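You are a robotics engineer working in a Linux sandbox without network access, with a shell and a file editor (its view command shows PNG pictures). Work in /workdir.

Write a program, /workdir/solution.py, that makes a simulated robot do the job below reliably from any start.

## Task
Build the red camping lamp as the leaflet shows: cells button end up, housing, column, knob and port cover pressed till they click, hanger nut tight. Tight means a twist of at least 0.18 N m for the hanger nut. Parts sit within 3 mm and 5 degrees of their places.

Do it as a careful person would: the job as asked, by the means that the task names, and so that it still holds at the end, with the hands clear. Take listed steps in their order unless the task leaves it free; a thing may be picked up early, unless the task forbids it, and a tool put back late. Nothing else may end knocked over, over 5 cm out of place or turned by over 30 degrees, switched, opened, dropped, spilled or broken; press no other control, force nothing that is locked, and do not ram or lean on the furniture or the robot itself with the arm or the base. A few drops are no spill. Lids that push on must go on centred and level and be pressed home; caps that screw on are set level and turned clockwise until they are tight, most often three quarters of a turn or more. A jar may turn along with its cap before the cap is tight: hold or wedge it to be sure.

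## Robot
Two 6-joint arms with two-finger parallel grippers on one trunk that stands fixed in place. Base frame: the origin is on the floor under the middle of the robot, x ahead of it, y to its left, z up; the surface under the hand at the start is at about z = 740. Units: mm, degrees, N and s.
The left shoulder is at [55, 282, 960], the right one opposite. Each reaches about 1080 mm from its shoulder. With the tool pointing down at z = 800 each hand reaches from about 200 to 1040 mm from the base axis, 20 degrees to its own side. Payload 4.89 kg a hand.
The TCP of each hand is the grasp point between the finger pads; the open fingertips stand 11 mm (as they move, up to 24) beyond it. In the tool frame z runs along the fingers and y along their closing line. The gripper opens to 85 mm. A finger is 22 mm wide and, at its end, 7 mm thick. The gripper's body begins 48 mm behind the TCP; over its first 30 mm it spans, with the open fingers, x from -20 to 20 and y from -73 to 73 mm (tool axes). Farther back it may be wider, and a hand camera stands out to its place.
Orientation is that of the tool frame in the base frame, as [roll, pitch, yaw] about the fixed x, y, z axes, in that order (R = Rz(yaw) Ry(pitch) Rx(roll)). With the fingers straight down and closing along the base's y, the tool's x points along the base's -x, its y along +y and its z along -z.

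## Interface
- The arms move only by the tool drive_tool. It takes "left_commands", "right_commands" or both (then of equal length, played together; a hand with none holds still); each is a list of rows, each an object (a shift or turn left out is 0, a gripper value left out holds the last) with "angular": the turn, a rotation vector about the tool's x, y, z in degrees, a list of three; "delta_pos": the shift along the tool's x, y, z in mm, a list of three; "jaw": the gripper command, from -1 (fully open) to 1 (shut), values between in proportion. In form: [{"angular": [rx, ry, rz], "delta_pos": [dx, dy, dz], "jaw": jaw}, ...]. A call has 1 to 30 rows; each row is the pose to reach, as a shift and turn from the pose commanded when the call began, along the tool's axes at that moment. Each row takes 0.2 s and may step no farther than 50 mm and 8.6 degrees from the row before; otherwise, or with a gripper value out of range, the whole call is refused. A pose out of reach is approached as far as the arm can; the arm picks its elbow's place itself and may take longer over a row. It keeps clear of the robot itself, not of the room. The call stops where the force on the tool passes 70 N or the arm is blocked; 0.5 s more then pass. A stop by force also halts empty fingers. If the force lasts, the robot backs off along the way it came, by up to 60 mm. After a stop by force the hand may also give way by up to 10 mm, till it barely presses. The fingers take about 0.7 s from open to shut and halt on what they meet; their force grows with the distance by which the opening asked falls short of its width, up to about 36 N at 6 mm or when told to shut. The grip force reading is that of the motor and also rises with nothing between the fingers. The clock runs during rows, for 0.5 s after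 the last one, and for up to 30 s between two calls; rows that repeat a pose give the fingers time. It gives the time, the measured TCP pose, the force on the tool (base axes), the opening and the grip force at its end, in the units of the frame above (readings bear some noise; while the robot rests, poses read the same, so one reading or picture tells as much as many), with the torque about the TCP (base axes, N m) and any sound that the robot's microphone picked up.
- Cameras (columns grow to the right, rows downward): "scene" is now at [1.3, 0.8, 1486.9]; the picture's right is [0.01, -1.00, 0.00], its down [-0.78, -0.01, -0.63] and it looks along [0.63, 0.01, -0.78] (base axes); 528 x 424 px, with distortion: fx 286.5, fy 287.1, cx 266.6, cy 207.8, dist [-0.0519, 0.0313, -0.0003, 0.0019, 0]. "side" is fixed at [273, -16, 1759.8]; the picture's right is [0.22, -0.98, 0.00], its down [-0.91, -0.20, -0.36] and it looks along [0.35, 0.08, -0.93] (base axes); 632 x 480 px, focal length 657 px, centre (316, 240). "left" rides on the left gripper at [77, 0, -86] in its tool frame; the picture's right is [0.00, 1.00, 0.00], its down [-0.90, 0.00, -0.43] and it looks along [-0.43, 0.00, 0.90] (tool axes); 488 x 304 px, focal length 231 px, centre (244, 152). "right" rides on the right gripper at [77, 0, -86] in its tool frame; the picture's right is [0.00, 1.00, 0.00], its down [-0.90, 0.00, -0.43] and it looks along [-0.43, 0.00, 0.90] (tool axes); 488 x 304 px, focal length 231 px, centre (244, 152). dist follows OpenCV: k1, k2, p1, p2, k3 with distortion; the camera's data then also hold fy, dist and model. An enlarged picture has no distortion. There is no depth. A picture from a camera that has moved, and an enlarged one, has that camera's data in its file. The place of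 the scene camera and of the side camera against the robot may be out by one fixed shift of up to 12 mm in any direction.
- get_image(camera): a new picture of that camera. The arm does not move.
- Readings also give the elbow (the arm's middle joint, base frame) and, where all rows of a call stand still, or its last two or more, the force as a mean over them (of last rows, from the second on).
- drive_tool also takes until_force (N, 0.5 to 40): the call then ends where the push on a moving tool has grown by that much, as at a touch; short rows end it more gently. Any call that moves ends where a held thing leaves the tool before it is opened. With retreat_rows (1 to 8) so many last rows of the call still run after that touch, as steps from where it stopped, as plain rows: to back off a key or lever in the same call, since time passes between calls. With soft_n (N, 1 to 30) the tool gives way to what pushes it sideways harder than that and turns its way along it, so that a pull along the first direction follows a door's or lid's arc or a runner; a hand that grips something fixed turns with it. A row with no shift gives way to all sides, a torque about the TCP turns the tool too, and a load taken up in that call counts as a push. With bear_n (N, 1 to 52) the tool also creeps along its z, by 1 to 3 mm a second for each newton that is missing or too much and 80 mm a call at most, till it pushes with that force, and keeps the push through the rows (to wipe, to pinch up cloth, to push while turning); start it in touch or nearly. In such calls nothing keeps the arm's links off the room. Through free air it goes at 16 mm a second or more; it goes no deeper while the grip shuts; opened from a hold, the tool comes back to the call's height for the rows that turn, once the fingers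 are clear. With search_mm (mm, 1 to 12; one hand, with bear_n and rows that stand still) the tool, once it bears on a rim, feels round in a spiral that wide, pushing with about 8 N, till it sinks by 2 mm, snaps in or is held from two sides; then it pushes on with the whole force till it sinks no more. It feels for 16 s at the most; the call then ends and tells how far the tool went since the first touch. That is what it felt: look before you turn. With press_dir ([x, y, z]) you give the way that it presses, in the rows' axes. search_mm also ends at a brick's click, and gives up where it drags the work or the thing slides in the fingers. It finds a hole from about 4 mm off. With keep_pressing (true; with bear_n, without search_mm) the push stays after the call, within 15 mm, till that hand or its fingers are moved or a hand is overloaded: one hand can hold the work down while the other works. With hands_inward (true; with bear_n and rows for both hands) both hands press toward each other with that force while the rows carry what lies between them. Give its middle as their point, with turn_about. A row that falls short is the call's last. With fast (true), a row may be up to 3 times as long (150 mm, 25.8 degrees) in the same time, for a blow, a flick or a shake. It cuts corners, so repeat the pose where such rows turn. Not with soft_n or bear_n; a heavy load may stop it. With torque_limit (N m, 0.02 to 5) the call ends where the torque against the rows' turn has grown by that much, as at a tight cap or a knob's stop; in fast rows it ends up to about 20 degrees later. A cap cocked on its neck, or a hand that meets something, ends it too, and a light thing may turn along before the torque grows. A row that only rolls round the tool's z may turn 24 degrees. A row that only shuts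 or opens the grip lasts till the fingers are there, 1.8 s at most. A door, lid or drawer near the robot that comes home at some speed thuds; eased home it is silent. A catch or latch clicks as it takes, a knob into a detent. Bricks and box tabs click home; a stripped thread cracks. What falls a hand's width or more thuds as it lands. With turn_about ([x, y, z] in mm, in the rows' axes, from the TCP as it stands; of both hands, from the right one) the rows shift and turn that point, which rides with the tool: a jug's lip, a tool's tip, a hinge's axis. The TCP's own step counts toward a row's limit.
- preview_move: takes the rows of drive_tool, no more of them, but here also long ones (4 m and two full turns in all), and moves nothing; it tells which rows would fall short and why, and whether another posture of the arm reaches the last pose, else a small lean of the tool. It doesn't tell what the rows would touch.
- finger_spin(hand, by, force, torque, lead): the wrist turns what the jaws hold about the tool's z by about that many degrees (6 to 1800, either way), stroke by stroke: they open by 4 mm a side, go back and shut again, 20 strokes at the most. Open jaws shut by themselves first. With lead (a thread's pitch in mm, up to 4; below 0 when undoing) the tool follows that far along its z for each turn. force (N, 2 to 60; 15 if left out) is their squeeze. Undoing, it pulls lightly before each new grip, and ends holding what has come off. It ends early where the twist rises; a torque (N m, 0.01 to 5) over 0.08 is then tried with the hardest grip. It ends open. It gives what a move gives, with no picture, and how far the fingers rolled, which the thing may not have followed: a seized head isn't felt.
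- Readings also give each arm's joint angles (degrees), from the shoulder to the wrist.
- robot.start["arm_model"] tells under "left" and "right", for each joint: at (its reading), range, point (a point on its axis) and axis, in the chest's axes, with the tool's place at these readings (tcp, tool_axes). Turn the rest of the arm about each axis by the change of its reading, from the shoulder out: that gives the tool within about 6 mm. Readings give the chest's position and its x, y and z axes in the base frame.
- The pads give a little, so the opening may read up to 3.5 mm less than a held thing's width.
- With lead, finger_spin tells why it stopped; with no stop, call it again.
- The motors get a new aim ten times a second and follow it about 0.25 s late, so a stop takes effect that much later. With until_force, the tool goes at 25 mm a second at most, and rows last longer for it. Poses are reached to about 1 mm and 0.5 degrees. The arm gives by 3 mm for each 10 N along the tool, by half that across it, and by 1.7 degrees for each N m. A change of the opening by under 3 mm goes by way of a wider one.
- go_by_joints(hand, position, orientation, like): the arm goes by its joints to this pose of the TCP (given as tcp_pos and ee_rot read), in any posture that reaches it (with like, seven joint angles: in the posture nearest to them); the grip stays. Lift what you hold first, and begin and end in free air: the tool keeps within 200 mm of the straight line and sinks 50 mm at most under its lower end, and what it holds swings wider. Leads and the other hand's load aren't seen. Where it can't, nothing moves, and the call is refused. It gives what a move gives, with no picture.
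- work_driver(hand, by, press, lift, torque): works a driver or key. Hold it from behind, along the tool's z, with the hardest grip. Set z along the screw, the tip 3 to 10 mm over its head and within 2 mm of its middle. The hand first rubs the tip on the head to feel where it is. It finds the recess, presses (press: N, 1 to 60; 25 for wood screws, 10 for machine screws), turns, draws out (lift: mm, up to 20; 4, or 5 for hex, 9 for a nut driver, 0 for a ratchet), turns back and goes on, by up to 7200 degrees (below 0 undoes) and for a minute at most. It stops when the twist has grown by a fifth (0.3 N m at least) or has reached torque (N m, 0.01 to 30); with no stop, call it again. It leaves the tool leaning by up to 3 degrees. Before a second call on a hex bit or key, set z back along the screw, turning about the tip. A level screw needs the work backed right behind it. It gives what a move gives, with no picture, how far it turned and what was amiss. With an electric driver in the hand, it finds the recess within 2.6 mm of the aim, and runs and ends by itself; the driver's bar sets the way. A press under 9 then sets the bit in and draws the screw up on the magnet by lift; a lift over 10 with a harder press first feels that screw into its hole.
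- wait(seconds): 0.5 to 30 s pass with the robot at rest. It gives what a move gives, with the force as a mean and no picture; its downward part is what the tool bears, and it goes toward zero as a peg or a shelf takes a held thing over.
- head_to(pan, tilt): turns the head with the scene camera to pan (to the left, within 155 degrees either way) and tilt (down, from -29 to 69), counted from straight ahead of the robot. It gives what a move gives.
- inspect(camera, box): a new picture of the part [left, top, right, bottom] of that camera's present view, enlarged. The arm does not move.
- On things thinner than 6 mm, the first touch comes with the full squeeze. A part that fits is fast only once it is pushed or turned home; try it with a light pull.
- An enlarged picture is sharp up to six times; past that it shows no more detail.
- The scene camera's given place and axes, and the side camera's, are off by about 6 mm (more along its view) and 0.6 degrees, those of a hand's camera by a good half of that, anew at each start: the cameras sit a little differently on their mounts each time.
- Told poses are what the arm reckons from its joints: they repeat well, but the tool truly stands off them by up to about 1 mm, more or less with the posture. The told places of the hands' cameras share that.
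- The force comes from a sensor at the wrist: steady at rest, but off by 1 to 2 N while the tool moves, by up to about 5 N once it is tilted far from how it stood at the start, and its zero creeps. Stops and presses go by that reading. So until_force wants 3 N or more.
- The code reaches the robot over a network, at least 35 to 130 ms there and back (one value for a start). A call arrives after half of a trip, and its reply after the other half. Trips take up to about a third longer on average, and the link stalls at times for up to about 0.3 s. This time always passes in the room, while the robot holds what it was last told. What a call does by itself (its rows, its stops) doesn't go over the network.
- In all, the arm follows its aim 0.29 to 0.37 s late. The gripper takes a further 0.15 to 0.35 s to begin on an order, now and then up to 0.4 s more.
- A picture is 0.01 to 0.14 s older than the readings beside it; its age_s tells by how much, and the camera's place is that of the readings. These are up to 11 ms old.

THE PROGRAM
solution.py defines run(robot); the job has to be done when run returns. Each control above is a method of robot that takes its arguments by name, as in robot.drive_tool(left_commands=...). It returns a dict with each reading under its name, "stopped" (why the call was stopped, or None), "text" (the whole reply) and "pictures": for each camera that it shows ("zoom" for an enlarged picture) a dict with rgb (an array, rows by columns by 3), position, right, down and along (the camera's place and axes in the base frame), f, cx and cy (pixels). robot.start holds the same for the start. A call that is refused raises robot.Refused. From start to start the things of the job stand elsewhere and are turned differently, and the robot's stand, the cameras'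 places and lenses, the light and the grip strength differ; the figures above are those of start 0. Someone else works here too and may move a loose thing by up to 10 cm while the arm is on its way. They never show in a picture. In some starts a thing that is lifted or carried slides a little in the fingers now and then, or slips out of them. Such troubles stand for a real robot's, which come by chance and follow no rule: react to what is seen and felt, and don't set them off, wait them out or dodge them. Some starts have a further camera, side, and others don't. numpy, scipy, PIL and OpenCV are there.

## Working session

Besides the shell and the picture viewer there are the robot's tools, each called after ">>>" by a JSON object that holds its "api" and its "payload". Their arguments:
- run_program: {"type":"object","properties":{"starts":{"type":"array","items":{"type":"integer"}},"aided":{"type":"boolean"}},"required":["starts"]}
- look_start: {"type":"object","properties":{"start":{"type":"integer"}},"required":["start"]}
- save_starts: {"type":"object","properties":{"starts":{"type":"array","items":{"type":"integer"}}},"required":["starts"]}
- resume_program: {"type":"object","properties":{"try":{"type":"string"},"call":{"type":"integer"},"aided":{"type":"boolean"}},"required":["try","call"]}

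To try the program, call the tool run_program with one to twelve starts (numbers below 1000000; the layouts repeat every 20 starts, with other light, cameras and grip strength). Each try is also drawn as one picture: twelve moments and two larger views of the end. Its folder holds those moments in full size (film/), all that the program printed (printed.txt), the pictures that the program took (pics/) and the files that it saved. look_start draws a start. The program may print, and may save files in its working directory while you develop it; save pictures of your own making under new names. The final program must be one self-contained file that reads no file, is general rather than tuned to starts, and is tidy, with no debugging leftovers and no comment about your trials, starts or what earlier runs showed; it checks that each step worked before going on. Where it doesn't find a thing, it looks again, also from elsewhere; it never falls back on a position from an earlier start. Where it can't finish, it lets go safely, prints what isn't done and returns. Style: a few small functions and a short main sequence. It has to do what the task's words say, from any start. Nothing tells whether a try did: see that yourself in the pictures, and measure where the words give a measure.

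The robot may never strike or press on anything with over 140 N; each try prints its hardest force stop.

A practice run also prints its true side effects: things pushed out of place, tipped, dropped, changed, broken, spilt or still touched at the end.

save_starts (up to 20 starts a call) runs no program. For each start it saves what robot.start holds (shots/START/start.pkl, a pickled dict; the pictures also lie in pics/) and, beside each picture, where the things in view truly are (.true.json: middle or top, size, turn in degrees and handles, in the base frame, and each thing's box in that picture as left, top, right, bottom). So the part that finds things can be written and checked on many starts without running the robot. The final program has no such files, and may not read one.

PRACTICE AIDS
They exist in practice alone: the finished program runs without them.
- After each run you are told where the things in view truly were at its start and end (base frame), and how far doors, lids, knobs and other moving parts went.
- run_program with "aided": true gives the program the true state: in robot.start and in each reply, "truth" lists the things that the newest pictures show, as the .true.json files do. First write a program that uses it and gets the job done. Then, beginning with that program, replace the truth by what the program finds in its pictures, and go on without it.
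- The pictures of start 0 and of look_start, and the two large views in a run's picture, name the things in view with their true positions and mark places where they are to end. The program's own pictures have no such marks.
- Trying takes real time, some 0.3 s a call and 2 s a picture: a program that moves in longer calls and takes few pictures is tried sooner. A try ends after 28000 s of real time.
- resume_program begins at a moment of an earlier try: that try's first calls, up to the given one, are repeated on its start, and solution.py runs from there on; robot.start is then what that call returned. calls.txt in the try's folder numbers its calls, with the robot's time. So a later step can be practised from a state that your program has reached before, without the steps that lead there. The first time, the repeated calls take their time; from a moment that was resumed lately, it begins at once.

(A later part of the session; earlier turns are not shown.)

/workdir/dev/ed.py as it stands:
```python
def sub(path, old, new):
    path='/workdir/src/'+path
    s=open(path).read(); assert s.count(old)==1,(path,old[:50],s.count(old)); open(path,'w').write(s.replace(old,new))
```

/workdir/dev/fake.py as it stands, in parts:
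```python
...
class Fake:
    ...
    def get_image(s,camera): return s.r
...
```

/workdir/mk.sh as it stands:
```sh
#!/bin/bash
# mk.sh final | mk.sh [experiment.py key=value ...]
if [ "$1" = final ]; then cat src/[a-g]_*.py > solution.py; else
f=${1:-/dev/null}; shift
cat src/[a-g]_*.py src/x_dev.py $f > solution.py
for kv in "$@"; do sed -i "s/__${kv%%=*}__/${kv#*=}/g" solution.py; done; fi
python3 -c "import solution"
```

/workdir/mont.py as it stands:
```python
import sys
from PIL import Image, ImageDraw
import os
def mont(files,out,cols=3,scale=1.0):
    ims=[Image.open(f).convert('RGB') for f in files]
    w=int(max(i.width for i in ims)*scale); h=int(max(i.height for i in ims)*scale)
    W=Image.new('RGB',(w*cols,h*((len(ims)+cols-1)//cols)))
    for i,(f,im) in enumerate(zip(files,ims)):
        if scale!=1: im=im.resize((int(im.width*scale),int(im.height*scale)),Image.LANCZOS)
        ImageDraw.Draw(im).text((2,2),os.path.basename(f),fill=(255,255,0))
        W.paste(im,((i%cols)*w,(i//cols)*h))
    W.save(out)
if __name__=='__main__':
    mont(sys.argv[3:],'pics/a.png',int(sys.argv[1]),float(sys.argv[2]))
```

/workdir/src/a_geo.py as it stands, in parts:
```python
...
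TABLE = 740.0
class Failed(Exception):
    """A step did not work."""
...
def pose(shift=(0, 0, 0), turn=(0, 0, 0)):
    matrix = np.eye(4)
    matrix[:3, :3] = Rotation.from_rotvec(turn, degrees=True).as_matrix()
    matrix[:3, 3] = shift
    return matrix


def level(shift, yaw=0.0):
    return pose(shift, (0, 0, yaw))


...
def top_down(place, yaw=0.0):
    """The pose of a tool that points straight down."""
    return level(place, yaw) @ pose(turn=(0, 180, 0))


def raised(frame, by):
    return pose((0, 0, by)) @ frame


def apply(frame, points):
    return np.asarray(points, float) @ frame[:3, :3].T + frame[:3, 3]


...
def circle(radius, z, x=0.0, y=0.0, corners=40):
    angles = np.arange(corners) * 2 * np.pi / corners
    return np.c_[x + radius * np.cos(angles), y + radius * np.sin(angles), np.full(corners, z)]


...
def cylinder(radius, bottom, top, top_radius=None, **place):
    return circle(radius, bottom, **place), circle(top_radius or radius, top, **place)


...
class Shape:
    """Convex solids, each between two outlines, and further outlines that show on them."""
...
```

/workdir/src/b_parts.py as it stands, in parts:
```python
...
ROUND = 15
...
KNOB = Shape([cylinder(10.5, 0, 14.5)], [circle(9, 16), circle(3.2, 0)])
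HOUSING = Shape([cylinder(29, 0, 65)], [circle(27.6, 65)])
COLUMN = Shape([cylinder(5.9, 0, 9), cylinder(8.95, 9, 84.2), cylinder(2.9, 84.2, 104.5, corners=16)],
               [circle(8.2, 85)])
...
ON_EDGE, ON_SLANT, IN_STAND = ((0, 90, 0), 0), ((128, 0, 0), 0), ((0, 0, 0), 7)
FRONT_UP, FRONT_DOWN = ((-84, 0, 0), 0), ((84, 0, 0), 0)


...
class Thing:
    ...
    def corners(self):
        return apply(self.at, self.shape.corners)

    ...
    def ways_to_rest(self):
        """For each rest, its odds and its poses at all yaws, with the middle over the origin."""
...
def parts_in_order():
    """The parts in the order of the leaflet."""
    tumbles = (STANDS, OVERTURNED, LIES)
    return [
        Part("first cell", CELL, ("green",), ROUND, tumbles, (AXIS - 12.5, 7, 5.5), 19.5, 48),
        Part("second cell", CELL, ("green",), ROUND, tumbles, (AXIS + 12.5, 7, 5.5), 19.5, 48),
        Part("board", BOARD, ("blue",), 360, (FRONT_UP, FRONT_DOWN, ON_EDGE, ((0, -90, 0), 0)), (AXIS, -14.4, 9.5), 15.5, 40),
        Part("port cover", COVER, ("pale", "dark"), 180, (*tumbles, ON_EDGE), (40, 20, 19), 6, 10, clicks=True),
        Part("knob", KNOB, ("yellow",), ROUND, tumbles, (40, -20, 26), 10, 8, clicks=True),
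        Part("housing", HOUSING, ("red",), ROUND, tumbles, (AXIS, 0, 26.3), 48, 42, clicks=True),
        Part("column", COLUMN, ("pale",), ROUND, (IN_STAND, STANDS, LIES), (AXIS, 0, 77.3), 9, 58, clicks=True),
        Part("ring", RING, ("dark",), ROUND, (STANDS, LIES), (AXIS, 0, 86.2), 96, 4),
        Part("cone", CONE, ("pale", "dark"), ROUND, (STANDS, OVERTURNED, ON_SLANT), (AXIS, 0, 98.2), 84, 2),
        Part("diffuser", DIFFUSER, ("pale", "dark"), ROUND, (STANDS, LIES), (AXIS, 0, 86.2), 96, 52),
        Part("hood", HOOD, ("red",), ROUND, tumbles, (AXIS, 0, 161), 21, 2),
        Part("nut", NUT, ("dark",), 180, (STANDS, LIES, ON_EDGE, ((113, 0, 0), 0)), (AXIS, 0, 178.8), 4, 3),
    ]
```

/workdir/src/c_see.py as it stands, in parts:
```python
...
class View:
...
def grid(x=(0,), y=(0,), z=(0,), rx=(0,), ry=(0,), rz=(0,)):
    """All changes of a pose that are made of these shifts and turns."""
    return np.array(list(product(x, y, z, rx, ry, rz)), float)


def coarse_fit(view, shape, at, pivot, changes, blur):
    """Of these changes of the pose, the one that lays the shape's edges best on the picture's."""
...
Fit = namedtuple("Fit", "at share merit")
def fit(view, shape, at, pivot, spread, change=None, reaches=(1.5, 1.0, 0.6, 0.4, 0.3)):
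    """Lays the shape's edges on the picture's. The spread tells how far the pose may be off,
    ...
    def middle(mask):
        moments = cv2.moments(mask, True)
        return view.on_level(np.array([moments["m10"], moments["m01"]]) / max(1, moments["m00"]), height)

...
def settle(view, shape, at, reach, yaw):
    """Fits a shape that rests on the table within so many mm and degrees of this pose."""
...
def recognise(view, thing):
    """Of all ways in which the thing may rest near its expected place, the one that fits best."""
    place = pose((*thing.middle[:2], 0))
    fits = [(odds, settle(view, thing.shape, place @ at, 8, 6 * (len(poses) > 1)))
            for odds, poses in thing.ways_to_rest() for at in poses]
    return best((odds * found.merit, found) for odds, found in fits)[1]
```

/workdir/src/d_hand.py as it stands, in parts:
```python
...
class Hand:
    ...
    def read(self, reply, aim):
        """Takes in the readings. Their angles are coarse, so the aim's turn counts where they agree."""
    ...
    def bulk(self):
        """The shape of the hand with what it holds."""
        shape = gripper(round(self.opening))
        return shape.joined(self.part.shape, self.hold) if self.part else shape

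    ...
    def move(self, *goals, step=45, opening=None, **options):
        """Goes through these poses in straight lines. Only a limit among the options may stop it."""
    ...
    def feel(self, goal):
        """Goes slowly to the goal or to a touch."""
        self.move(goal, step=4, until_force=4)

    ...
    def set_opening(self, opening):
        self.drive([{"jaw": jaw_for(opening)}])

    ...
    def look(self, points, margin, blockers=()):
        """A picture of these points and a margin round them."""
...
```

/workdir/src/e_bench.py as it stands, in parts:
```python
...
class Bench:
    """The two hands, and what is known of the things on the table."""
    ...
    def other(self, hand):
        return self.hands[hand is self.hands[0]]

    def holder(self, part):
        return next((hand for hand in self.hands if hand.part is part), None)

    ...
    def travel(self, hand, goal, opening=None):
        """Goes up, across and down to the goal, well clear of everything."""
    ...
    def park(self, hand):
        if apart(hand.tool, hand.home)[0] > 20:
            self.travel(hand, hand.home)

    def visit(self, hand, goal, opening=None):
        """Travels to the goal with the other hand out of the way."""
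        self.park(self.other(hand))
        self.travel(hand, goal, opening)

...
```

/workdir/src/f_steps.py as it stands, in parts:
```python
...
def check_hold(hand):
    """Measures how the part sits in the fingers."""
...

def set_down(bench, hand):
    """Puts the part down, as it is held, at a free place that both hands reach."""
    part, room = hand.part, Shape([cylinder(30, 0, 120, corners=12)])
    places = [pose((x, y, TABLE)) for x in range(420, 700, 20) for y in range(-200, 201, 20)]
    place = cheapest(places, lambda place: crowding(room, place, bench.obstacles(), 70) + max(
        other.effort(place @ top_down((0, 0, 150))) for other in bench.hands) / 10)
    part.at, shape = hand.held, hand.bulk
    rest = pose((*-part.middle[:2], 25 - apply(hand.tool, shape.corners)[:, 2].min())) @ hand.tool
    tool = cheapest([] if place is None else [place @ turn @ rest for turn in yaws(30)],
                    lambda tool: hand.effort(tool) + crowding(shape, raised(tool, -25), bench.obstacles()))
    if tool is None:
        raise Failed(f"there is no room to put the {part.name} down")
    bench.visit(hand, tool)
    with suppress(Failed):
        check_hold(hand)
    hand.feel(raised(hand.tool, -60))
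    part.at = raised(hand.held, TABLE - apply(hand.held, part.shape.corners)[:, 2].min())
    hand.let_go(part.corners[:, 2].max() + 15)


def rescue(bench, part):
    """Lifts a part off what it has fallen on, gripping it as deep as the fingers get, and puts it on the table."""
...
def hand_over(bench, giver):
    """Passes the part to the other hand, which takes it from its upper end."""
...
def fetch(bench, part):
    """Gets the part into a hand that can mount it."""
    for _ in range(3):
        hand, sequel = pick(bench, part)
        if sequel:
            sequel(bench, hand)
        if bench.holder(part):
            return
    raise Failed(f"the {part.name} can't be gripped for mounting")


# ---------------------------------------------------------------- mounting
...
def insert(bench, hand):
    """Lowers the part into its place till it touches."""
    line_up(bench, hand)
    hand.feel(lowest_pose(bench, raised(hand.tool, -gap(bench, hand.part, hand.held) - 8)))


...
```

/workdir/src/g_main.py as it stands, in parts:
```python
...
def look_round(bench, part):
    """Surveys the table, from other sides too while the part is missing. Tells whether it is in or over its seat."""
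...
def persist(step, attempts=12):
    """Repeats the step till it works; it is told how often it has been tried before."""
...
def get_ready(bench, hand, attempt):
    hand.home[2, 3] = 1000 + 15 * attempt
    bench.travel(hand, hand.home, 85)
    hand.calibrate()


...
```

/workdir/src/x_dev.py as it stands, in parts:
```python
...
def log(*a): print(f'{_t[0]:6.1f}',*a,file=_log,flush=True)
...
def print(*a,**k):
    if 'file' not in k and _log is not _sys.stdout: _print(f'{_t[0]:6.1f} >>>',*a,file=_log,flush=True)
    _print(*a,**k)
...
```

View /workdir/pics/a.png

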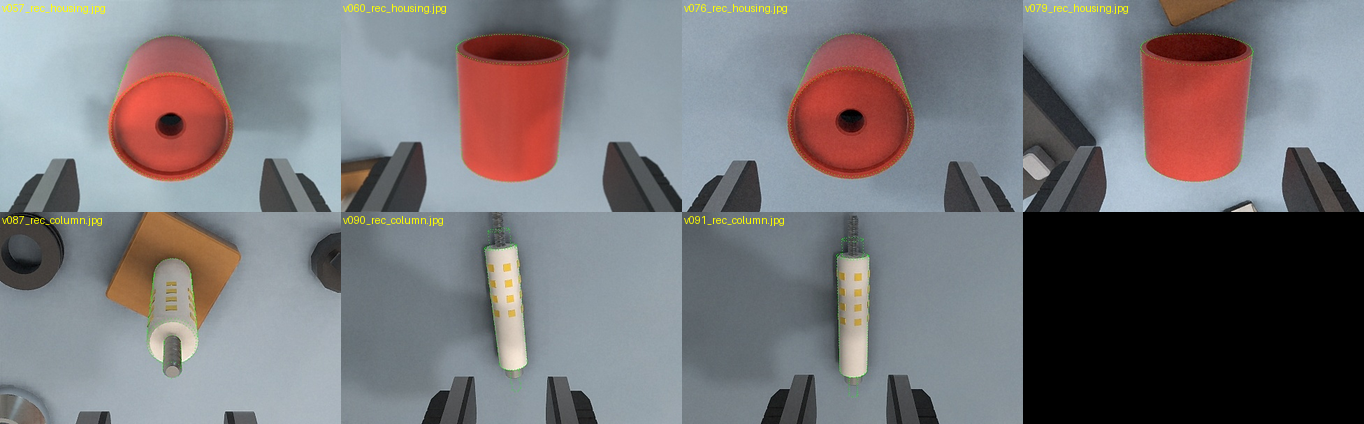

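```bash
cd /workdir && cat > /tmp/p2.py <<'EOF'
import sys; sys.path.insert(0,'dev')
from ed import sub
sub('b_parts.py','HOUSING = Shape([cylinder(29, 0, 65)], [circle(27.6, 65)])','HOUSING = Shape([cylinder(29, 0, 65)], [circle(25.9, 0), circle(27.6, 65)])')
sub('f_steps.py','''def set_down(bench, hand):''','''def wrong_end(hand):
    """Tells whether a round part sits end for end in the fingers, and corrects the hold if so."""
    shape = hand.part.shape
    view = hand.look(apply(hand.held, shape.corners), 15)
    view.blockers.pop()
    kept, flipped = (fit(view, shape, at, at, (1, 1, 3, 2, 2, 1), coarse_fit(view, shape, at, at, grid(z=range(-13, 14)), 0.6))
                     for at in (hand.held, hand.held @ pose((0, 0, shape.corners[:, 2].max()), (180, 0, 0))))
    if flipped.merit > 1.1 * kept.merit + 10:
        hand.hold = inv(hand.tool) @ flipped.at
        return True
    return False


def set_down(bench, hand):''')
sub('f_steps.py','''        if sequel:
            sequel(bench, hand)
        if bench.holder(part):
            return
''','''        if sequel:
            sequel(bench, hand)
        if sequel is hand_over and part.symmetry == ROUND and wrong_end(bench.other(hand)):
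            hand_over(bench, bench.other(hand))
        if bench.holder(part):
            return
''')
EOF
python3 /tmp/p2.py; grep -n "board" runs/031_start211/log.txt | head -20 | cut -c1-200; python3 mont.py 4 0.7 $(ls runs/031_start2*/*rec_board* | head -12)
```

```text
4:  35.8   survey leafl[943 -59] base[681  12] stand[654 246] colum[ 657 -143] diffu[ 752 -203] housi[718 466] cell[646 401] cell[721 128] hood[ 556 -364] board[750 228]! nut[ 707 -363] ring[555 -77] 
13: 104.5   survey leafl[943 -59] base[681  12] stand[654 246] colum[ 657 -143] diffu[ 752 -203] housi[718 466] cell[646 401] cell[726  74](0.41) hood[ 556 -364] board[750 228]! nut[ 707 -363] ring[55
21: 159.8   survey leafl[943 -58] base[681  12] stand[654 246] colum[ 657 -143] diffu[ 752 -203] housi[718 467] cell[646 401] cell[726  74](0.40) hood[ 556 -364] board[750 228]! nut[ 707 -363] ring[55
36: 235.3   survey leafl[943 -58] base[681  12] stand[654 246] colum[ 657 -143] diffu[ 752 -203] housi[718 467] cell[646 401] cell[478  19]! hood[ 556 -364] board[750 228]! nut[ 707 -363] ring[555 -78
70: 354.6   survey leafl[943 -59] base[682  13] stand[654 246] colum[ 657 -143] diffu[ 752 -203] housi[718 467] cellNone(0.20) hood[ 556 -364] board[750 228]! nut[ 707 -363] ring[555 -78] knob[ 745 -1
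87: 434.8   survey leafl[943 -58] base[681  12] stand[654 246] colum[ 657 -143] diffu[ 752 -203] housi[718 467] cell[437 -36] hood[ 556 -364] board[750 228]! nut[ 707 -363] ring[555 -77] knob[ 745 -12
108: 485.8   plan board left hand_over w 30.0 d 4.1 lean 0 cost 1.8 at [750. 228. 746.]
111: 495.6    recognise board [747.84 256.05 740.94] [  -2.6  119.2 -132.4] off [-1.7  0.7  0. ] 0.88 311
115: 509.3 >>> DROP board from 149 [723, 187] z4 tilt84
118: 545.7   survey leafl[943 -59] base[681  12] stand[654 246] colum[ 657 -143] diffu[ 752 -203] housi[718 467] hood[ 556 -364] board[723 188]! nut[ 707 -363] ring[555 -77] knob[ 745 -122] cone[ 664 
121: 565.9   plan board left hand_over w 30.0 d 4.1 lean 0 cost 3.2 at [723. 188. 746.]
122: 572.0    recognise board [717.44 159.4  740.83] [-83.7   8.   -8.9] off [ 0.2 -0.9 -0.1] 0.91 354
136: 626.5   lined up board gap 18.3 err [ 0.06 -0.24] hold [-2.93 -0.12 62.08] [-126.9  127.4   -0. ] lamp [683.68  12.73 740.12] [-0.   0.   7.9]
139: 630.5   pressed board gap 0.3
```

View /workdir/pics/a.png

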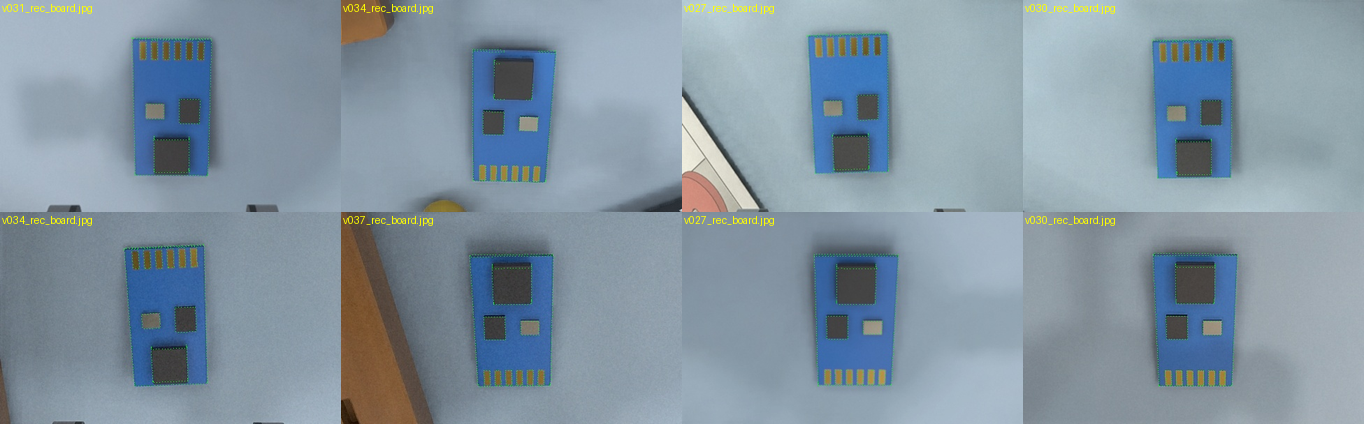

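```bash
cd /workdir && cat > /tmp/p3.py <<'EOF'
import sys; sys.path.insert(0,'dev')
from ed import sub
sub('b_parts.py','FRONT_UP, FRONT_DOWN = ((-84, 0, 0), 0), ((84, 0, 0), 0)\n','ON_CHIP, ON_EYE = ((-84, 0, 0), 0), ((113, 0, 0), 0)\n')
sub('b_parts.py','(FRONT_UP, FRONT_DOWN, ON_EDGE, ((0, -90, 0), 0))','(ON_CHIP, ON_EDGE)')
sub('b_parts.py','ON_EDGE, ((113, 0, 0), 0))','ON_EDGE, ON_EYE)')
EOF
python3 /tmp/p3.py
cat > dev/e12.py <<'EOF'
TN={'base':'lamp base','first cell':'green cell','second cell':'green cell','board':'circuit board','knob':'yellow knob','housing':'red housing','column':'light column','ring':'cooling ring','cone':'reflector cone','diffuser':'white diffuser','hood':'red hood','nut':'hanger nut'}
_lie=[False]; _ex=Bench.examine
def _e2(b,h,t):
    _ex(b,h,t)
    if _lie[0] and isinstance(t,Part) and abs(t.at[2,2])<.3:
        c=t.shape.corners; m=(9+84.2) if t.shape is COLUMN else c[:,2].max()
        t.at=t.at@pose((0,0,m),(180,0,0)); log('   LIE')
Bench.examine=_e2
_we=wrong_end
def wrong_end(h):
    r=_we(h); print('WRONG_END',h.part.name,'lied',_lie[0],'said',r); return r
def get(b,p,again):
    if again or p.at is None: look_round(b,p)
    if p.astray: rescue(b,p); raise Failed('rescued')
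    if not b.holder(p): fetch(b,p)
    h=b.holder(p); b.park(b.other(h)); b.travel(h,top_down((520,100*h.side,950))); check_hold(h)
def truth(h,p):
    tr={}
    for c in ('scene',h.name):
        for t in h.robot.get_image(camera=c)['truth']:
            if t['name']==TN.get(p.name,p.name): tr[tuple(t['centre'])]=t
    return [f"{[round(x) for x in t['centre'][:2]]} z{t['centre'][2]-740:.0f} tilt{t['tilt']}" for t in tr.values()]
def run(robot):
    b=Bench(robot); rng=np.random.default_rng(int(abs(robot.start['left_tcp_pos'][0])*10)+__OFF__)
    for h in b.hands: get_ready(b,h,False)
    for p in b.parts:
        if p.name.split()[-1] not in '__WHO__'.split(',') or p.name=='second cell': continue
        try:
            _lie[0]=False
            persist(lambda again:get(b,p,again),3)
            for k in range(2):
                h=b.holder(p); c=np.array([450,rng.uniform(-100,100),TABLE+50+p.shape.size/2])
                tool=level((0,0,0),rng.uniform(-60,60))@pose(turn=(0,-55,0))@h.tool; tool=pose(c-apply(tool@h.hold,p.shape.corners.mean(0)))@tool
                b.visit(h,raised(tool,30)); h.feel(raised(tool,TABLE+3-apply(tool,h.bulk.corners)[:,2].min()))
                w=h.opening; h.part=None; h.set_opening(w+14); h.robot.wait(seconds=1); h.move(h.tool@pose((0,0,-60))); b.park(h)
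                print('LAID',p.name,*truth(h,p))
                _lie[0]=k==0
                persist(lambda again:get(b,p,True),3)
                print('HELD',p.name,*truth(b.holder(p),p))
            set_down(b,b.holder(p))
        except Failed as e:
            print('LOST',p.name,e)
            for h in b.hands:
                if h.part: h.part=None; h.set_opening(85)
EOF
./mk.sh dev/e12.py OFF=0 WHO=cell,knob,housing,column
```

```text
(no output)
```

>>> {"api": "run_program", "payload": {"starts": [204,219,207], "aided": true}}

```text
start 204: the program ran to its end; ended at 1107 s after 580 calls; force stops 0; side effects: none; picture: runs/032_start204/film.png
truly, at the start (base frame, mm): lamp base middle [651.0, -8.0, 758.0], turned -85.0 degrees; green cell middle [665.0, 170.0, 773.0], turned 95.0 degrees; green cell middle [766.0, 76.0, 773.0], turned 27.0 degrees; circuit board middle [482.0, 269.0, 744.0], turned 122.0 degrees; cooling ring middle [591.0, -497.0, 746.0], turned 155.0 degrees; reflector cone middle [698.0, -386.0, 749.0], turned 10.0 degrees; white diffuser middle [564.0, -224.0, 777.0], turned 56.0 degrees; red hood middle [688.0, -285.0, 746.0], turned 143.0 degrees; red housing middle [678.0, 266.0, 772.0], turned 5.0 degrees; yellow knob middle [572.0, -62.0, 748.0], turned -147.0 degrees; port cover middle [505.0, 27.0, 748.0], turned 6.0 degrees; light column middle [474.0, -80.0, 799.0], turned -97.0 degrees; hanger nut middle [465.0, -404.0, 759.0], turned -9.0 degrees; cell stand middle [605.0, 195.0, 751.0], turned -90.0 degrees; column stand middle [474.0, -80.0, 748.0], turned -97.0 degrees; leaflet middle [908.0, 1.0, 873.0], turned -87.0 degrees
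truly, at the end (base frame, mm): lamp base middle [651.0, -8.0, 758.0], turned -85.0 degrees; green cell middle [437.0, -206.0, 749.0], turned 31.0 degrees; green cell middle [766.0, 76.0, 773.0], turned 27.0 degrees; circuit board middle [482.0, 269.0, 744.0], turned 122.0 degrees; cooling ring middle [591.0, -497.0, 746.0], turned 155.0 degrees; reflector cone middle [698.0, -386.0, 749.0], turned 10.0 degrees; white diffuser middle [564.0, -224.0, 777.0], turned 56.0 degrees; red hood middle [688.0, -285.0, 746.0], turned 143.0 degrees; red housing middle [680.0, -140.0, 768.0], turned 60.0 degrees; yellow knob middle [440.0, 119.0, 748.0], turned 173.0 degrees; port cover middle [505.0, 27.0, 748.0], turned 6.0 degrees; light column middle [383.0, 3.0, 749.0], turned -58.0 degrees; hanger nut middle [465.0, -404.0, 759.0], turned -9.0 degrees; column stand middle [474.0, -79.0, 748.0], turned -98.0 degrees; cell stand middle [605.0, 195.0, 751.0], turned -90.0 degrees
LAID first cell [383, 25] z9 tilt90 [766, 76] z33 tilt0
Mishap: the first cell looks different each time.
Mishap: rescued.
Mishap: the first cell looks different each time.
LOST first cell too many mishaps
LAID knob [453, -73] z24 tilt0
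Mishap: rescued.
HELD knob [520, 100] z186 tilt1
LAID knob [415, -50] z8 tilt180
WRONG_END knob lied False said False
HELD knob [519, 99] z186 tilt1
LAID housing [453, -7] z29 tilt90
Mishap: the housing looks different each time.
Mishap: rescued.
Mishap: the housing looks different each time.
LOST housing too many mishaps
WRONG_END column lied False said False
LAID column [383, 3] z9 tilt90
Mishap: the column looks different each time.
Mishap: the fingers missed the column.
Mishap: the column looks different each time.
LOST column too many mishaps

start 219: the program ran to its end; ended at 832 s after 426 calls; force stops 0; side effects: none; picture: runs/032_start219/film.png
truly, at the start (base frame, mm): lamp base middle [536.0, 69.0, 758.0], turned 5.0 degrees; green cell middle [789.0, 502.0, 773.0], turned 58.0 degrees; green cell middle [725.0, 104.0, 773.0], turned 45.0 degrees; circuit board middle [520.0, 199.0, 744.0], turned -159.0 degrees; cooling ring middle [619.0, -215.0, 746.0], turned 146.0 degrees; reflector cone middle [722.0, -221.0, 749.0], turned -102.0 degrees; white diffuser middle [716.0, -407.0, 777.0], turned 97.0 degrees; red hood middle [665.0, 17.0, 746.0], turned -86.0 degrees; red housing middle [742.0, 304.0, 772.0], turned -98.0 degrees; yellow knob middle [807.0, 62.0, 748.0], turned 40.0 degrees; port cover middle [739.0, -86.0, 748.0], turned -131.0 degrees; light column middle [618.0, -142.0, 799.0], turned -110.0 degrees; hanger nut middle [602.0, -59.0, 759.0], turned -118.0 degrees; cell stand middle [655.0, 245.0, 751.0], turned -90.0 degrees; column stand middle [618.0, -142.0, 748.0], turned -110.0 degrees
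truly, at the end (base frame, mm): lamp base middle [536.0, 69.0, 758.0], turned 5.0 degrees; green cell middle [789.0, 502.0, 773.0], turned 58.0 degrees; green cell middle [516.0, 183.0, 749.0], turned -82.0 degrees; circuit board middle [517.0, 220.0, 744.0], turned -171.0 degrees; cooling ring middle [619.0, -215.0, 746.0], turned 146.0 degrees; reflector cone middle [722.0, -221.0, 749.0], turned -102.0 degrees; white diffuser middle [716.0, -407.0, 777.0], turned 97.0 degrees; red hood middle [665.0, 17.0, 746.0], turned -86.0 degrees; red housing middle [478.0, -199.0, 768.0], turned -135.0 degrees; yellow knob middle [483.0, -82.0, 748.0], turned 141.0 degrees; port cover middle [739.0, -86.0, 748.0], turned -131.0 degrees; light column middle [417.0, -7.0, 749.0], turned -136.0 degrees; hanger nut middle [602.0, -59.0, 759.0], turned -118.0 degrees; column stand middle [618.0, -142.0, 748.0], turned -110.0 degrees; cell stand middle [655.0, 245.0, 751.0], turned -90.0 degrees
LOST first cell the left hand finds no free way
LAID knob [444, -13] z8 tilt180
WRONG_END knob lied True said False
HELD knob [520, 100] z188 tilt1
LAID knob [455, 29] z8 tilt0
HELD knob [519, -101] z186 tilt0 [519, -100] z186 tilt0
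LAID housing [443, -43] z29 tilt90
Mishap: the housing looks different each time.
Mishap: rescued.
Mishap: the housing looks different each time.
LOST housing too many mishaps
LAID column [436, 76] z9 tilt90
Mishap: the column looks different each time.
Mishap: rescued.
Mishap: the column looks different each time.
LOST column too many mishaps

start 207: the program ran to its end; ended at 993 s after 538 calls; force stops 0; side effects: none; picture: runs/032_start207/film.png
truly, at the start (base frame, mm): lamp base middle [582.0, -44.0, 758.0], turned -1.0 degrees; green cell middle [640.0, 354.0, 773.0], turned 119.0 degrees; green cell middle [640.0, -129.0, 773.0], turned 89.0 degrees; circuit board middle [733.0, -42.0, 744.0], turned 56.0 degrees; cooling ring middle [681.0, -529.0, 746.0], turned -158.0 degrees; reflector cone middle [439.0, -368.0, 749.0], turned 177.0 degrees; white diffuser middle [455.0, -466.0, 777.0], turned -99.0 degrees; red hood middle [796.0, -347.0, 746.0], turned -108.0 degrees; red housing middle [769.0, 250.0, 772.0], turned 117.0 degrees; yellow knob middle [555.0, -187.0, 748.0], turned -35.0 degrees; port cover middle [678.0, -70.0, 748.0], turned 18.0 degrees; light column middle [635.0, -232.0, 799.0], turned -112.0 degrees; hanger nut middle [665.0, -304.0, 759.0], turned -72.0 degrees; cell stand middle [605.0, 145.0, 751.0], turned -90.0 degrees; leaflet middle [891.0, -47.0, 873.0], turned -87.0 degrees; column stand middle [635.0, -232.0, 748.0], turned -112.0 degrees
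truly, at the end (base frame, mm): lamp base middle [582.0, -44.0, 758.0], turned -1.0 degrees; green cell middle [460.0, 121.0, 749.0], turned 114.0 degrees; green cell middle [640.0, -129.0, 773.0], turned 89.0 degrees; circuit board middle [733.0, -42.0, 744.0], turned 56.0 degrees; cooling ring middle [681.0, -529.0, 746.0], turned -158.0 degrees; reflector cone middle [439.0, -368.0, 749.0], turned 177.0 degrees; white diffuser middle [455.0, -466.0, 777.0], turned -99.0 degrees; red hood middle [796.0, -347.0, 746.0], turned -108.0 degrees; red housing middle [485.0, -184.0, 769.0], turned 106.0 degrees; yellow knob middle [421.0, -81.0, 748.0], turned 50.0 degrees; port cover middle [678.0, -70.0, 748.0], turned 18.0 degrees; light column middle [411.0, 194.0, 749.0], turned -44.0 degrees; hanger nut middle [665.0, -304.0, 759.0], turned -72.0 degrees; cell stand middle [605.0, 145.0, 751.0], turned -90.0 degrees; column stand middle [635.0, -232.0, 748.0], turned -112.0 degrees
LAID first cell [445, -46] z9 tilt90 [640, -129] z33 tilt0
Mishap: the first cell looks different each time.
Mishap: rescued.
Mishap: the first cell looks different each time.
LOST first cell too many mishaps
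LAID knob [459, 8] z8 tilt0
HELD knob [520, 100] z186 tilt0
LAID knob [436, -63] z10 tilt86
WRONG_END knob lied False said False
HELD knob [520, 99] z187 tilt2
LAID housing [437, 7] z29 tilt90
Mishap: the housing looks different each time.
Mishap: rescued.
Mishap: the housing looks different each time.
LOST housing too many mishaps
LAID column [436, 32] z9 tilt90
Mishap: the column looks different each time.
Mishap: rescued.
Mishap: the fingers missed the column.
LOST column too many mishaps
```

```bash
cd /workdir && python3 - <<'EOF'
s=open('dev/e12.py').read()
a=s.index('_lie=[False]'); b=s.index('_we=wrong_end')
s=s[:a]+'''_lie=[False]; _r2=recognise
def recognise(v,t):
    r=_r2(v,t)
    if _lie[0] and isinstance(t,Part) and abs(r.at[2,2])<.3:
        m=(9+84.2) if t.shape is COLUMN else t.shape.corners[:,2].max(); log('   LIE')
        return Fit(r.at@pose((0,0,m),(180,0,0)),r.share,r.merit)
    return r
'''+s[b:]
s=s.replace("c=np.array([450,rng.uniform(-100,100)","c=np.array([440,rng.uniform(-100,60)")
open('dev/e12.py','w').write(s)
EOF
./mk.sh dev/e12.py OFF=0 WHO=cell,housing,column; grep -h -A3 "fit.*genexpr" runs/032_*/log.txt | grep genexpr | cut -c1-140; grep -h "recognise \(first\|housing\|column\)" runs/032_start207/log.txt | head -12 | cut -c1-150
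```

```text
 592.9    fit <genexpr> change [0.62 0.08 0.5 ] [ 0.4 -0.3  1.5] share 0.91 163
 592.9    fit <genexpr> change [0.08 0.23 0.64] [ 0.4 -0.3  1.3] share 0.77 82
 888.4    fit <genexpr> change [-0.87 -0.11 -1.6 ] [-0.3  0.2 -0. ] share 0.66 52
 888.4    fit <genexpr> change [-7.4  -6.14 -3.36] [ 1.1 -0.8 -1.1] share 0.63 44
 500.3    fit <genexpr> change [-0.67  0.49  0.32] [ 0.5  1.8 -0.8] share 0.93 174
 500.3    fit <genexpr> change [0.01 0.14 0.43] [ 0.6  1.8 -0.6] share 0.82 100
 215.3    fit <genexpr> change [1.07 0.64 0.5 ] [-1.   1.   0.4] share 0.88 149
 215.3    fit <genexpr> change [ 0.67  0.44 -0.08] [-1.1  0.9  0.3] share 0.72 63
  61.3    recognise first cell [638.43 353.84 739.8 ] [ 0. -0.  0.] off [ 0.8 -0.5 -0.2] 0.9 220
 140.4    recognise first cell [478.45 -48.13 748.96] [ 67.5 -72.  -72. ] off [65.3 -4.2 -0.2] 0.69 86
 143.8    recognise first cell [478.51 -48.44 748.96] [ 67.5 -72.  -72. ] off [64.2 -4.5 -0. ] 0.69 86
 147.1    recognise first cell [413.08 -44.57 749.04] [70.9 66.7 66.7] off [-1.3 -0.3  0.1] 0.8 101
 284.3    recognise first cell [429.19 108.45 749.15] [56.7 86.1 86.1] off [-0.7 -0.7 -0. ] 0.73 76
 287.4    recognise first cell [489.44 135.17 749.07] [ 79.  -51.4 -51.4] off [ 1.2  1.3 -0.1] 0.7 86
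 290.5    recognise first cell [428.84 108.52 749.04] [56.4 86.3 86.3] off [-1.8 -0.6 -0. ] 0.73 77
 516.3    recognise housing [768.82 250.23 739.96] [ 0.  0. -0.] off [ 0.6 -0.6 -0. ] 0.84 249
 602.8    recognise housing [453.48  34.5  768.91] [ 87.4 -25.2 -25.2] off [36.9 54.5 -0.1] 0.77 194
 606.1    recognise housing [453.57  34.65 768.88] [ 87.4 -25.2 -25.2] off [34.7 55.2 -0. ] 0.76 191
 609.4    recognise housing [453.71  34.35 768.85] [ 87.4 -25.2 -25.2] off [34.7 54.7 -0. ] 0.83 241
 740.1    recognise housing [ 515.38 -174.82  768.84] [ 76.2 -57.2 -57.2] off [62.9 18.7 -0.2] 0.75 178
```

>>> {"api": "run_program", "payload": {"starts": [206,207], "aided": true}}

```text
start 206: the program ran to its end; ended at 760 s after 412 calls; force stops 0; side effects: none; picture: runs/033_start206/film.png
truly, at the start (base frame, mm): lamp base middle [660.0, -35.0, 758.0], turned -90.0 degrees; green cell middle [734.0, 246.0, 773.0], turned -125.0 degrees; green cell middle [685.0, 62.0, 773.0], turned 38.0 degrees; circuit board middle [780.0, 118.0, 744.0], turned 153.0 degrees; cooling ring middle [617.0, -287.0, 746.0], turned 47.0 degrees; reflector cone middle [881.0, -327.0, 749.0], turned 7.0 degrees; white diffuser middle [768.0, -59.0, 777.0], turned 111.0 degrees; red hood middle [783.0, -195.0, 746.0], turned 54.0 degrees; red housing middle [851.0, 351.0, 772.0], turned -103.0 degrees; yellow knob middle [577.0, 59.0, 748.0], turned -10.0 degrees; port cover middle [731.0, 15.0, 748.0], turned -170.0 degrees; light column middle [665.0, -169.0, 799.0], turned -111.0 degrees; hanger nut middle [758.0, -415.0, 759.0], turned -108.0 degrees; cell stand middle [655.0, 195.0, 751.0], turned -90.0 degrees; column stand middle [665.0, -169.0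, 748.0], turned -111.0 degrees; leaflet middle [934.0, -35.0, 873.0], turned -90.0 degrees
truly, at the end (base frame, mm): lamp base middle [660.0, -35.0, 758.0], turned -90.0 degrees; green cell middle [734.0, 246.0, 773.0], turned -125.0 degrees; green cell middle [309.0, -35.0, 749.0], turned 121.0 degrees; circuit board middle [780.0, 118.0, 744.0], turned 153.0 degrees; cooling ring middle [617.0, -287.0, 746.0], turned 47.0 degrees; reflector cone middle [881.0, -327.0, 749.0], turned 7.0 degrees; white diffuser middle [768.0, -59.0, 777.0], turned 111.0 degrees; red hood middle [783.0, -195.0, 746.0], turned 54.0 degrees; red housing middle [500.0, -100.0, 772.0], turned -32.0 degrees; yellow knob middle [577.0, 59.0, 748.0], turned -10.0 degrees; port cover middle [731.0, 15.0, 748.0], turned -170.0 degrees; light column middle [440.0, 20.0, 792.0], turned 8.0 degrees; hanger nut middle [758.0, -415.0, 759.0], turned -108.0 degrees; cell stand middle [655.0, 195.0, 751.0], turned -90.0 degrees; column stand middle [665.0, -169.0, 748.0], turned -111.0 degrees
LAID first cell [734, 246] z33 tilt0 [444, -3] z9 tilt90
WRONG_END first cell lied True said True
HELD first cell [734, 246] z33 tilt0 [520, -100] z170 tilt0
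LOST first cell the first cell slipped out
LAID housing [434, 19] z29 tilt90
WRONG_END housing lied True said False
HELD housing [520, 99] z180 tilt179
LAID housing [468, -56] z32 tilt180
WRONG_END housing lied False said False
HELD housing [521, 100] z180 tilt0
LAID column [427, 63] z9 tilt90
WRONG_END column lied True said True
HELD column [521, 100] z181 tilt0
LAID column [439, -46] z9 tilt90
WRONG_END column lied False said False
HELD column [521, 100] z183 tilt0

start 207: the program ran to its end; ended at 799 s after 449 calls; force stops 0; side effects: none; picture: runs/033_start207/film.png
truly, at the start (base frame, mm): lamp base middle [582.0, -44.0, 758.0], turned -1.0 degrees; green cell middle [640.0, 354.0, 773.0], turned 119.0 degrees; green cell middle [640.0, -129.0, 773.0], turned 89.0 degrees; circuit board middle [733.0, -42.0, 744.0], turned 56.0 degrees; cooling ring middle [681.0, -529.0, 746.0], turned -158.0 degrees; reflector cone middle [439.0, -368.0, 749.0], turned 177.0 degrees; white diffuser middle [455.0, -466.0, 777.0], turned -99.0 degrees; red hood middle [796.0, -347.0, 746.0], turned -108.0 degrees; red housing middle [769.0, 250.0, 772.0], turned 117.0 degrees; yellow knob middle [555.0, -187.0, 748.0], turned -35.0 degrees; port cover middle [678.0, -70.0, 748.0], turned 18.0 degrees; light column middle [635.0, -232.0, 799.0], turned -112.0 degrees; hanger nut middle [665.0, -304.0, 759.0], turned -72.0 degrees; cell stand middle [605.0, 145.0, 751.0], turned -90.0 degrees; leaflet middle [891.0, -47.0, 873.0], turned -87.0 degrees; column stand middle [635.0, -232.0, 748.0], turned -112.0 degrees
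truly, at the end (base frame, mm): lamp base middle [582.0, -44.0, 758.0], turned -1.0 degrees; green cell middle [394.0, -89.0, 749.0], turned -71.0 degrees; green cell middle [640.0, -129.0, 773.0], turned 89.0 degrees; circuit board middle [733.0, -42.0, 744.0], turned 56.0 degrees; cooling ring middle [681.0, -529.0, 746.0], turned -158.0 degrees; reflector cone middle [439.0, -368.0, 749.0], turned 177.0 degrees; white diffuser middle [455.0, -466.0, 777.0], turned -99.0 degrees; red hood middle [796.0, -347.0, 746.0], turned -108.0 degrees; red housing middle [460.0, 101.0, 772.0], turned -119.0 degrees; yellow knob middle [558.0, -190.0, 748.0], turned -36.0 degrees; port cover middle [678.0, -70.0, 748.0], turned 18.0 degrees; light column middle [423.0, -205.0, 749.0], turned -76.0 degrees; hanger nut middle [665.0, -304.0, 759.0], turned -72.0 degrees; column stand middle [635.0, -232.0, 748.0], turned -112.0 degrees; cell stand middle [605.0, 145.0, 751.0], turned -90.0 degrees
LAID first cell [447, -57] z9 tilt90 [640, -129] z33 tilt0
WRONG_END first cell lied True said True
HELD first cell [521, -98] z170 tilt0 [640, -129] z33 tilt0
LAID first cell [441, -17] z9 tilt90 [640, -129] z33 tilt0
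WRONG_END first cell lied False said False
HELD first cell [521, 100] z172 tilt0 [640, -129] z33 tilt0
LAID housing [539, -158] z29 tilt90
WRONG_END housing lied True said False
HELD housing [520, 100] z183 tilt180
LAID housing [454, 39] z32 tilt180
WRONG_END housing lied False said False
HELD housing [520, -100] z181 tilt0
LAID column [425, 3] z9 tilt90
Mishap: the column looks different each time.
Mishap: rescued.
Mishap: the column looks different each time.
LOST column too many mishaps
```

```bash
cd /workdir && grep -h "genexpr\|WRONG" runs/033_*/log.txt | cut -c1-140; grep -h "recognise column\|plan column\|LIE" runs/033_start207/log.txt | tail -18 | head -10 | cut -c1-150; python3 mont.py 4 0.7 $(ls runs/033_start206/*genexpr* | sed -n '3,6p') $(ls runs/033_start207/*rec_column* | sed -n '2,5p')
```

```text
 178.4    fit <genexpr> change [-0.35  0.53 -0.99] [ 0.1  0.  -0.3] share 0.69 76
 178.4    fit <genexpr> change [ 0.07  0.41 -0.69] [ 0.1  0.  -0.2] share 0.93 124
 178.4 >>> WRONG_END first cell lied True said True
 342.9    fit <genexpr> change [0.92 0.64 1.04] [ 0.3  0.5 -0.2] share 0.76 165
 342.9    fit <genexpr> change [0.45 0.35 0.25] [ 0.1  0.3 -0.1] share 0.76 164
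 342.9 >>> WRONG_END housing lied True said False
 458.6    fit <genexpr> change [-0.23  0.18  0.01] [-0.  -0.  -0.2] share 0.86 232
 458.6    fit <genexpr> change [-0.39 -0.01 -0.16] [-0.1  0.1 -0.1] share 0.69 121
 458.6 >>> WRONG_END housing lied False said False
 603.0    fit <genexpr> change [ 0.05 -0.21 -0.02] [ 0.1 -0.1 -0.2] share 0.52 6
 603.0    fit <genexpr> change [-7.87  4.03 -8.76] [-0.1  0.3  0.1] share 0.78 90
 603.0 >>> WRONG_END column lied True said True
 747.6    fit <genexpr> change [ 0.28 -0.2  -0.52] [-0.3  0.2  0.2] share 0.76 85
 747.6    fit <genexpr> change [-3.85 -4.49 -4.28] [-0.2 -0.   0.2] share 0.63 41
 747.6 >>> WRONG_END column lied False said False
 169.5    fit <genexpr> change [-0.09  0.9  -1.93] [ 0.3 -0.2 -0.2] share 0.64 59
 169.5    fit <genexpr> change [ 0.25  0.6  -1.49] [ 0.5  0.  -0.2] share 0.92 132
 169.5 >>> WRONG_END first cell lied True said True
 315.8    fit <genexpr> change [-0.24 -0.04 -0.79] [0.  0.3 0.1] share 0.87 143
 315.8    fit <genexpr> change [ 0.13  0.18 -0.7 ] [0.  0.2 0. ] share 0.95 121
 315.8 >>> WRONG_END first cell lied False said False
 444.7    fit <genexpr> change [0.89 0.75 1.09] [ 0.6  0.7 -0.1] share 0.76 168
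 444.7    fit <genexpr> change [0.64 0.29 0.37] [ 0.2  0.5 -0.2] share 0.74 150
 444.7 >>> WRONG_END housing lied True said False
 565.2    fit <genexpr> change [ 0.16 -0.19 -0.16] [-0.2  0.2 -0. ] share 0.86 233
 565.2    fit <genexpr> change [ 0.01 -0.06 -0.29] [-0.3  0.4 -0. ] share 0.74 154
 565.2 >>> WRONG_END housing lied False said False
 663.2    recognise column [386.55 -10.39 748.99] [58.9 83.4 83.4] off [-4.8 -1.6  0. ] 0.63 56
 663.2    LIE
 663.2   plan column right hand_over w 17.9 d 11.9 lean 0 cost 1.2 at [426.   5. 749.]
 665.9    recognise column [474.75  21.01 748.82] [ 77.4 -54.7 -54.7] off [ 0.3  0.3 -0.2] 0.72 89
 665.9    LIE
 665.9   plan column right hand_over w 17.9 d 11.7 lean 0 cost 0.5 at [436.   6. 749.]
 668.3    recognise column [386.5  -10.35 749.03] [59.  83.3 83.3] off [-0.4 -0.3  0.2] 0.63 54
 668.3    LIE
 716.1   plan column right set_down w 17.9 d 8.7 lean 0 cost 0.6 at [440.  11. 751.]
 789.4   plan column right hand_over w 17.9 d 11.8 lean 0 cost -0.4 at [ 422. -202.  749.]
```

View /workdir/pics/a.png

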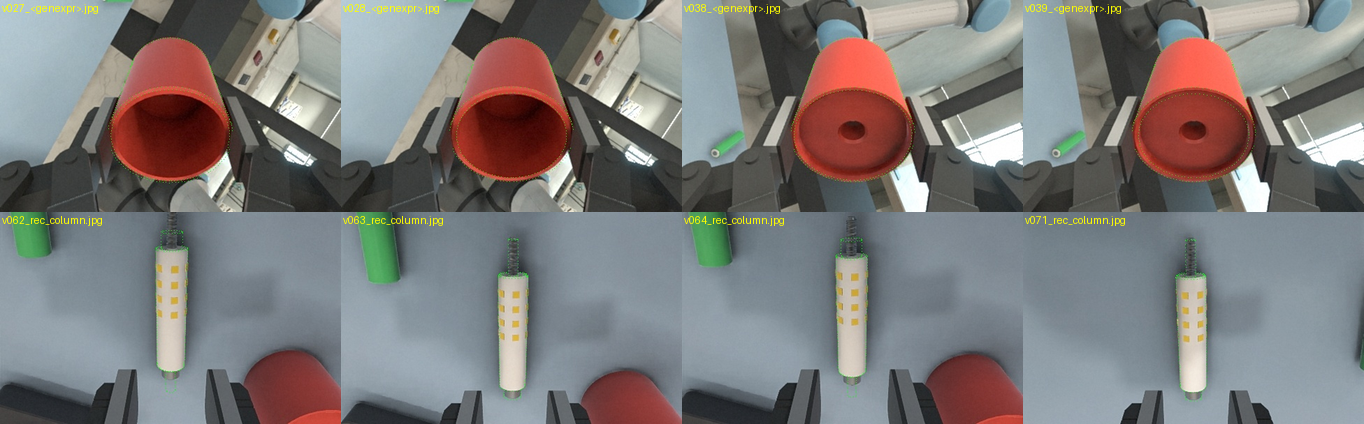

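```bash
cd /workdir && python3 - <<'EOF'
import cv2,numpy as np
a=cv2.imread('runs/033_start206/v028_<genexpr>.jpg'); b=cv2.imread('runs/033_start207/'+sorted(f for f in __import__('os').listdir('runs/033_start207') if 'genexpr' in f)[5])
cv2.imwrite('pics/a.png',np.hstack([cv2.resize(x[110:275,145:345],None,fx=3.3,fy=3.3,interpolation=cv2.INTER_CUBIC) for x in(a,b)]))
EOF
```

```text
(no output)
```

View /workdir/pics/a.png

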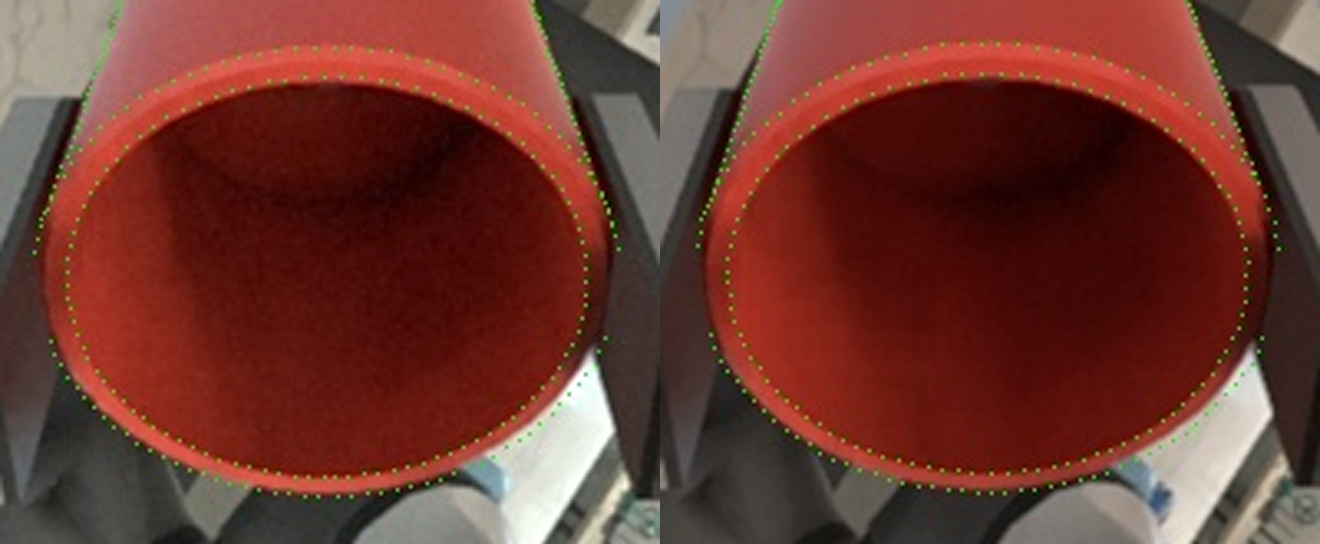

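```bash
cd /workdir && cat > /tmp/p4.py <<'EOF'
import sys; sys.path.insert(0,'dev')
from ed import sub
sub('b_parts.py','HOUSING = Shape([cylinder(29, 0, 65)], [circle(25.9, 0), circle(27.6, 65)])','HOUSING = Shape([cylinder(29, 1.2, 65)], [circle(25.9, 0), circle(27.8, 0), circle(27.6, 65)])')
sub('c_see.py','''    place = pose((*thing.middle[:2], 0))
    fits = [(odds, settle(view, thing.shape, place @ at, 8, 6 * (len(poses) > 1)))
            for odds, poses in thing.ways_to_rest() for at in poses]
''','''    place, fits = pose((*thing.middle[:2], 0)), []
    for odds, poses in thing.ways_to_rest():
        reach = 8 if abs(poses[0][2, 2]) > 0.9 else max(8, thing.shape.size / 7)
        fits += [(odds, settle(view, thing.shape, place @ at, reach, 6 * (len(poses) > 1))) for at in poses]
''')
EOF
python3 /tmp/p4.py && ./mk.sh dev/e12.py OFF=1 WHO=housing,column
```

```text
(no output)
```

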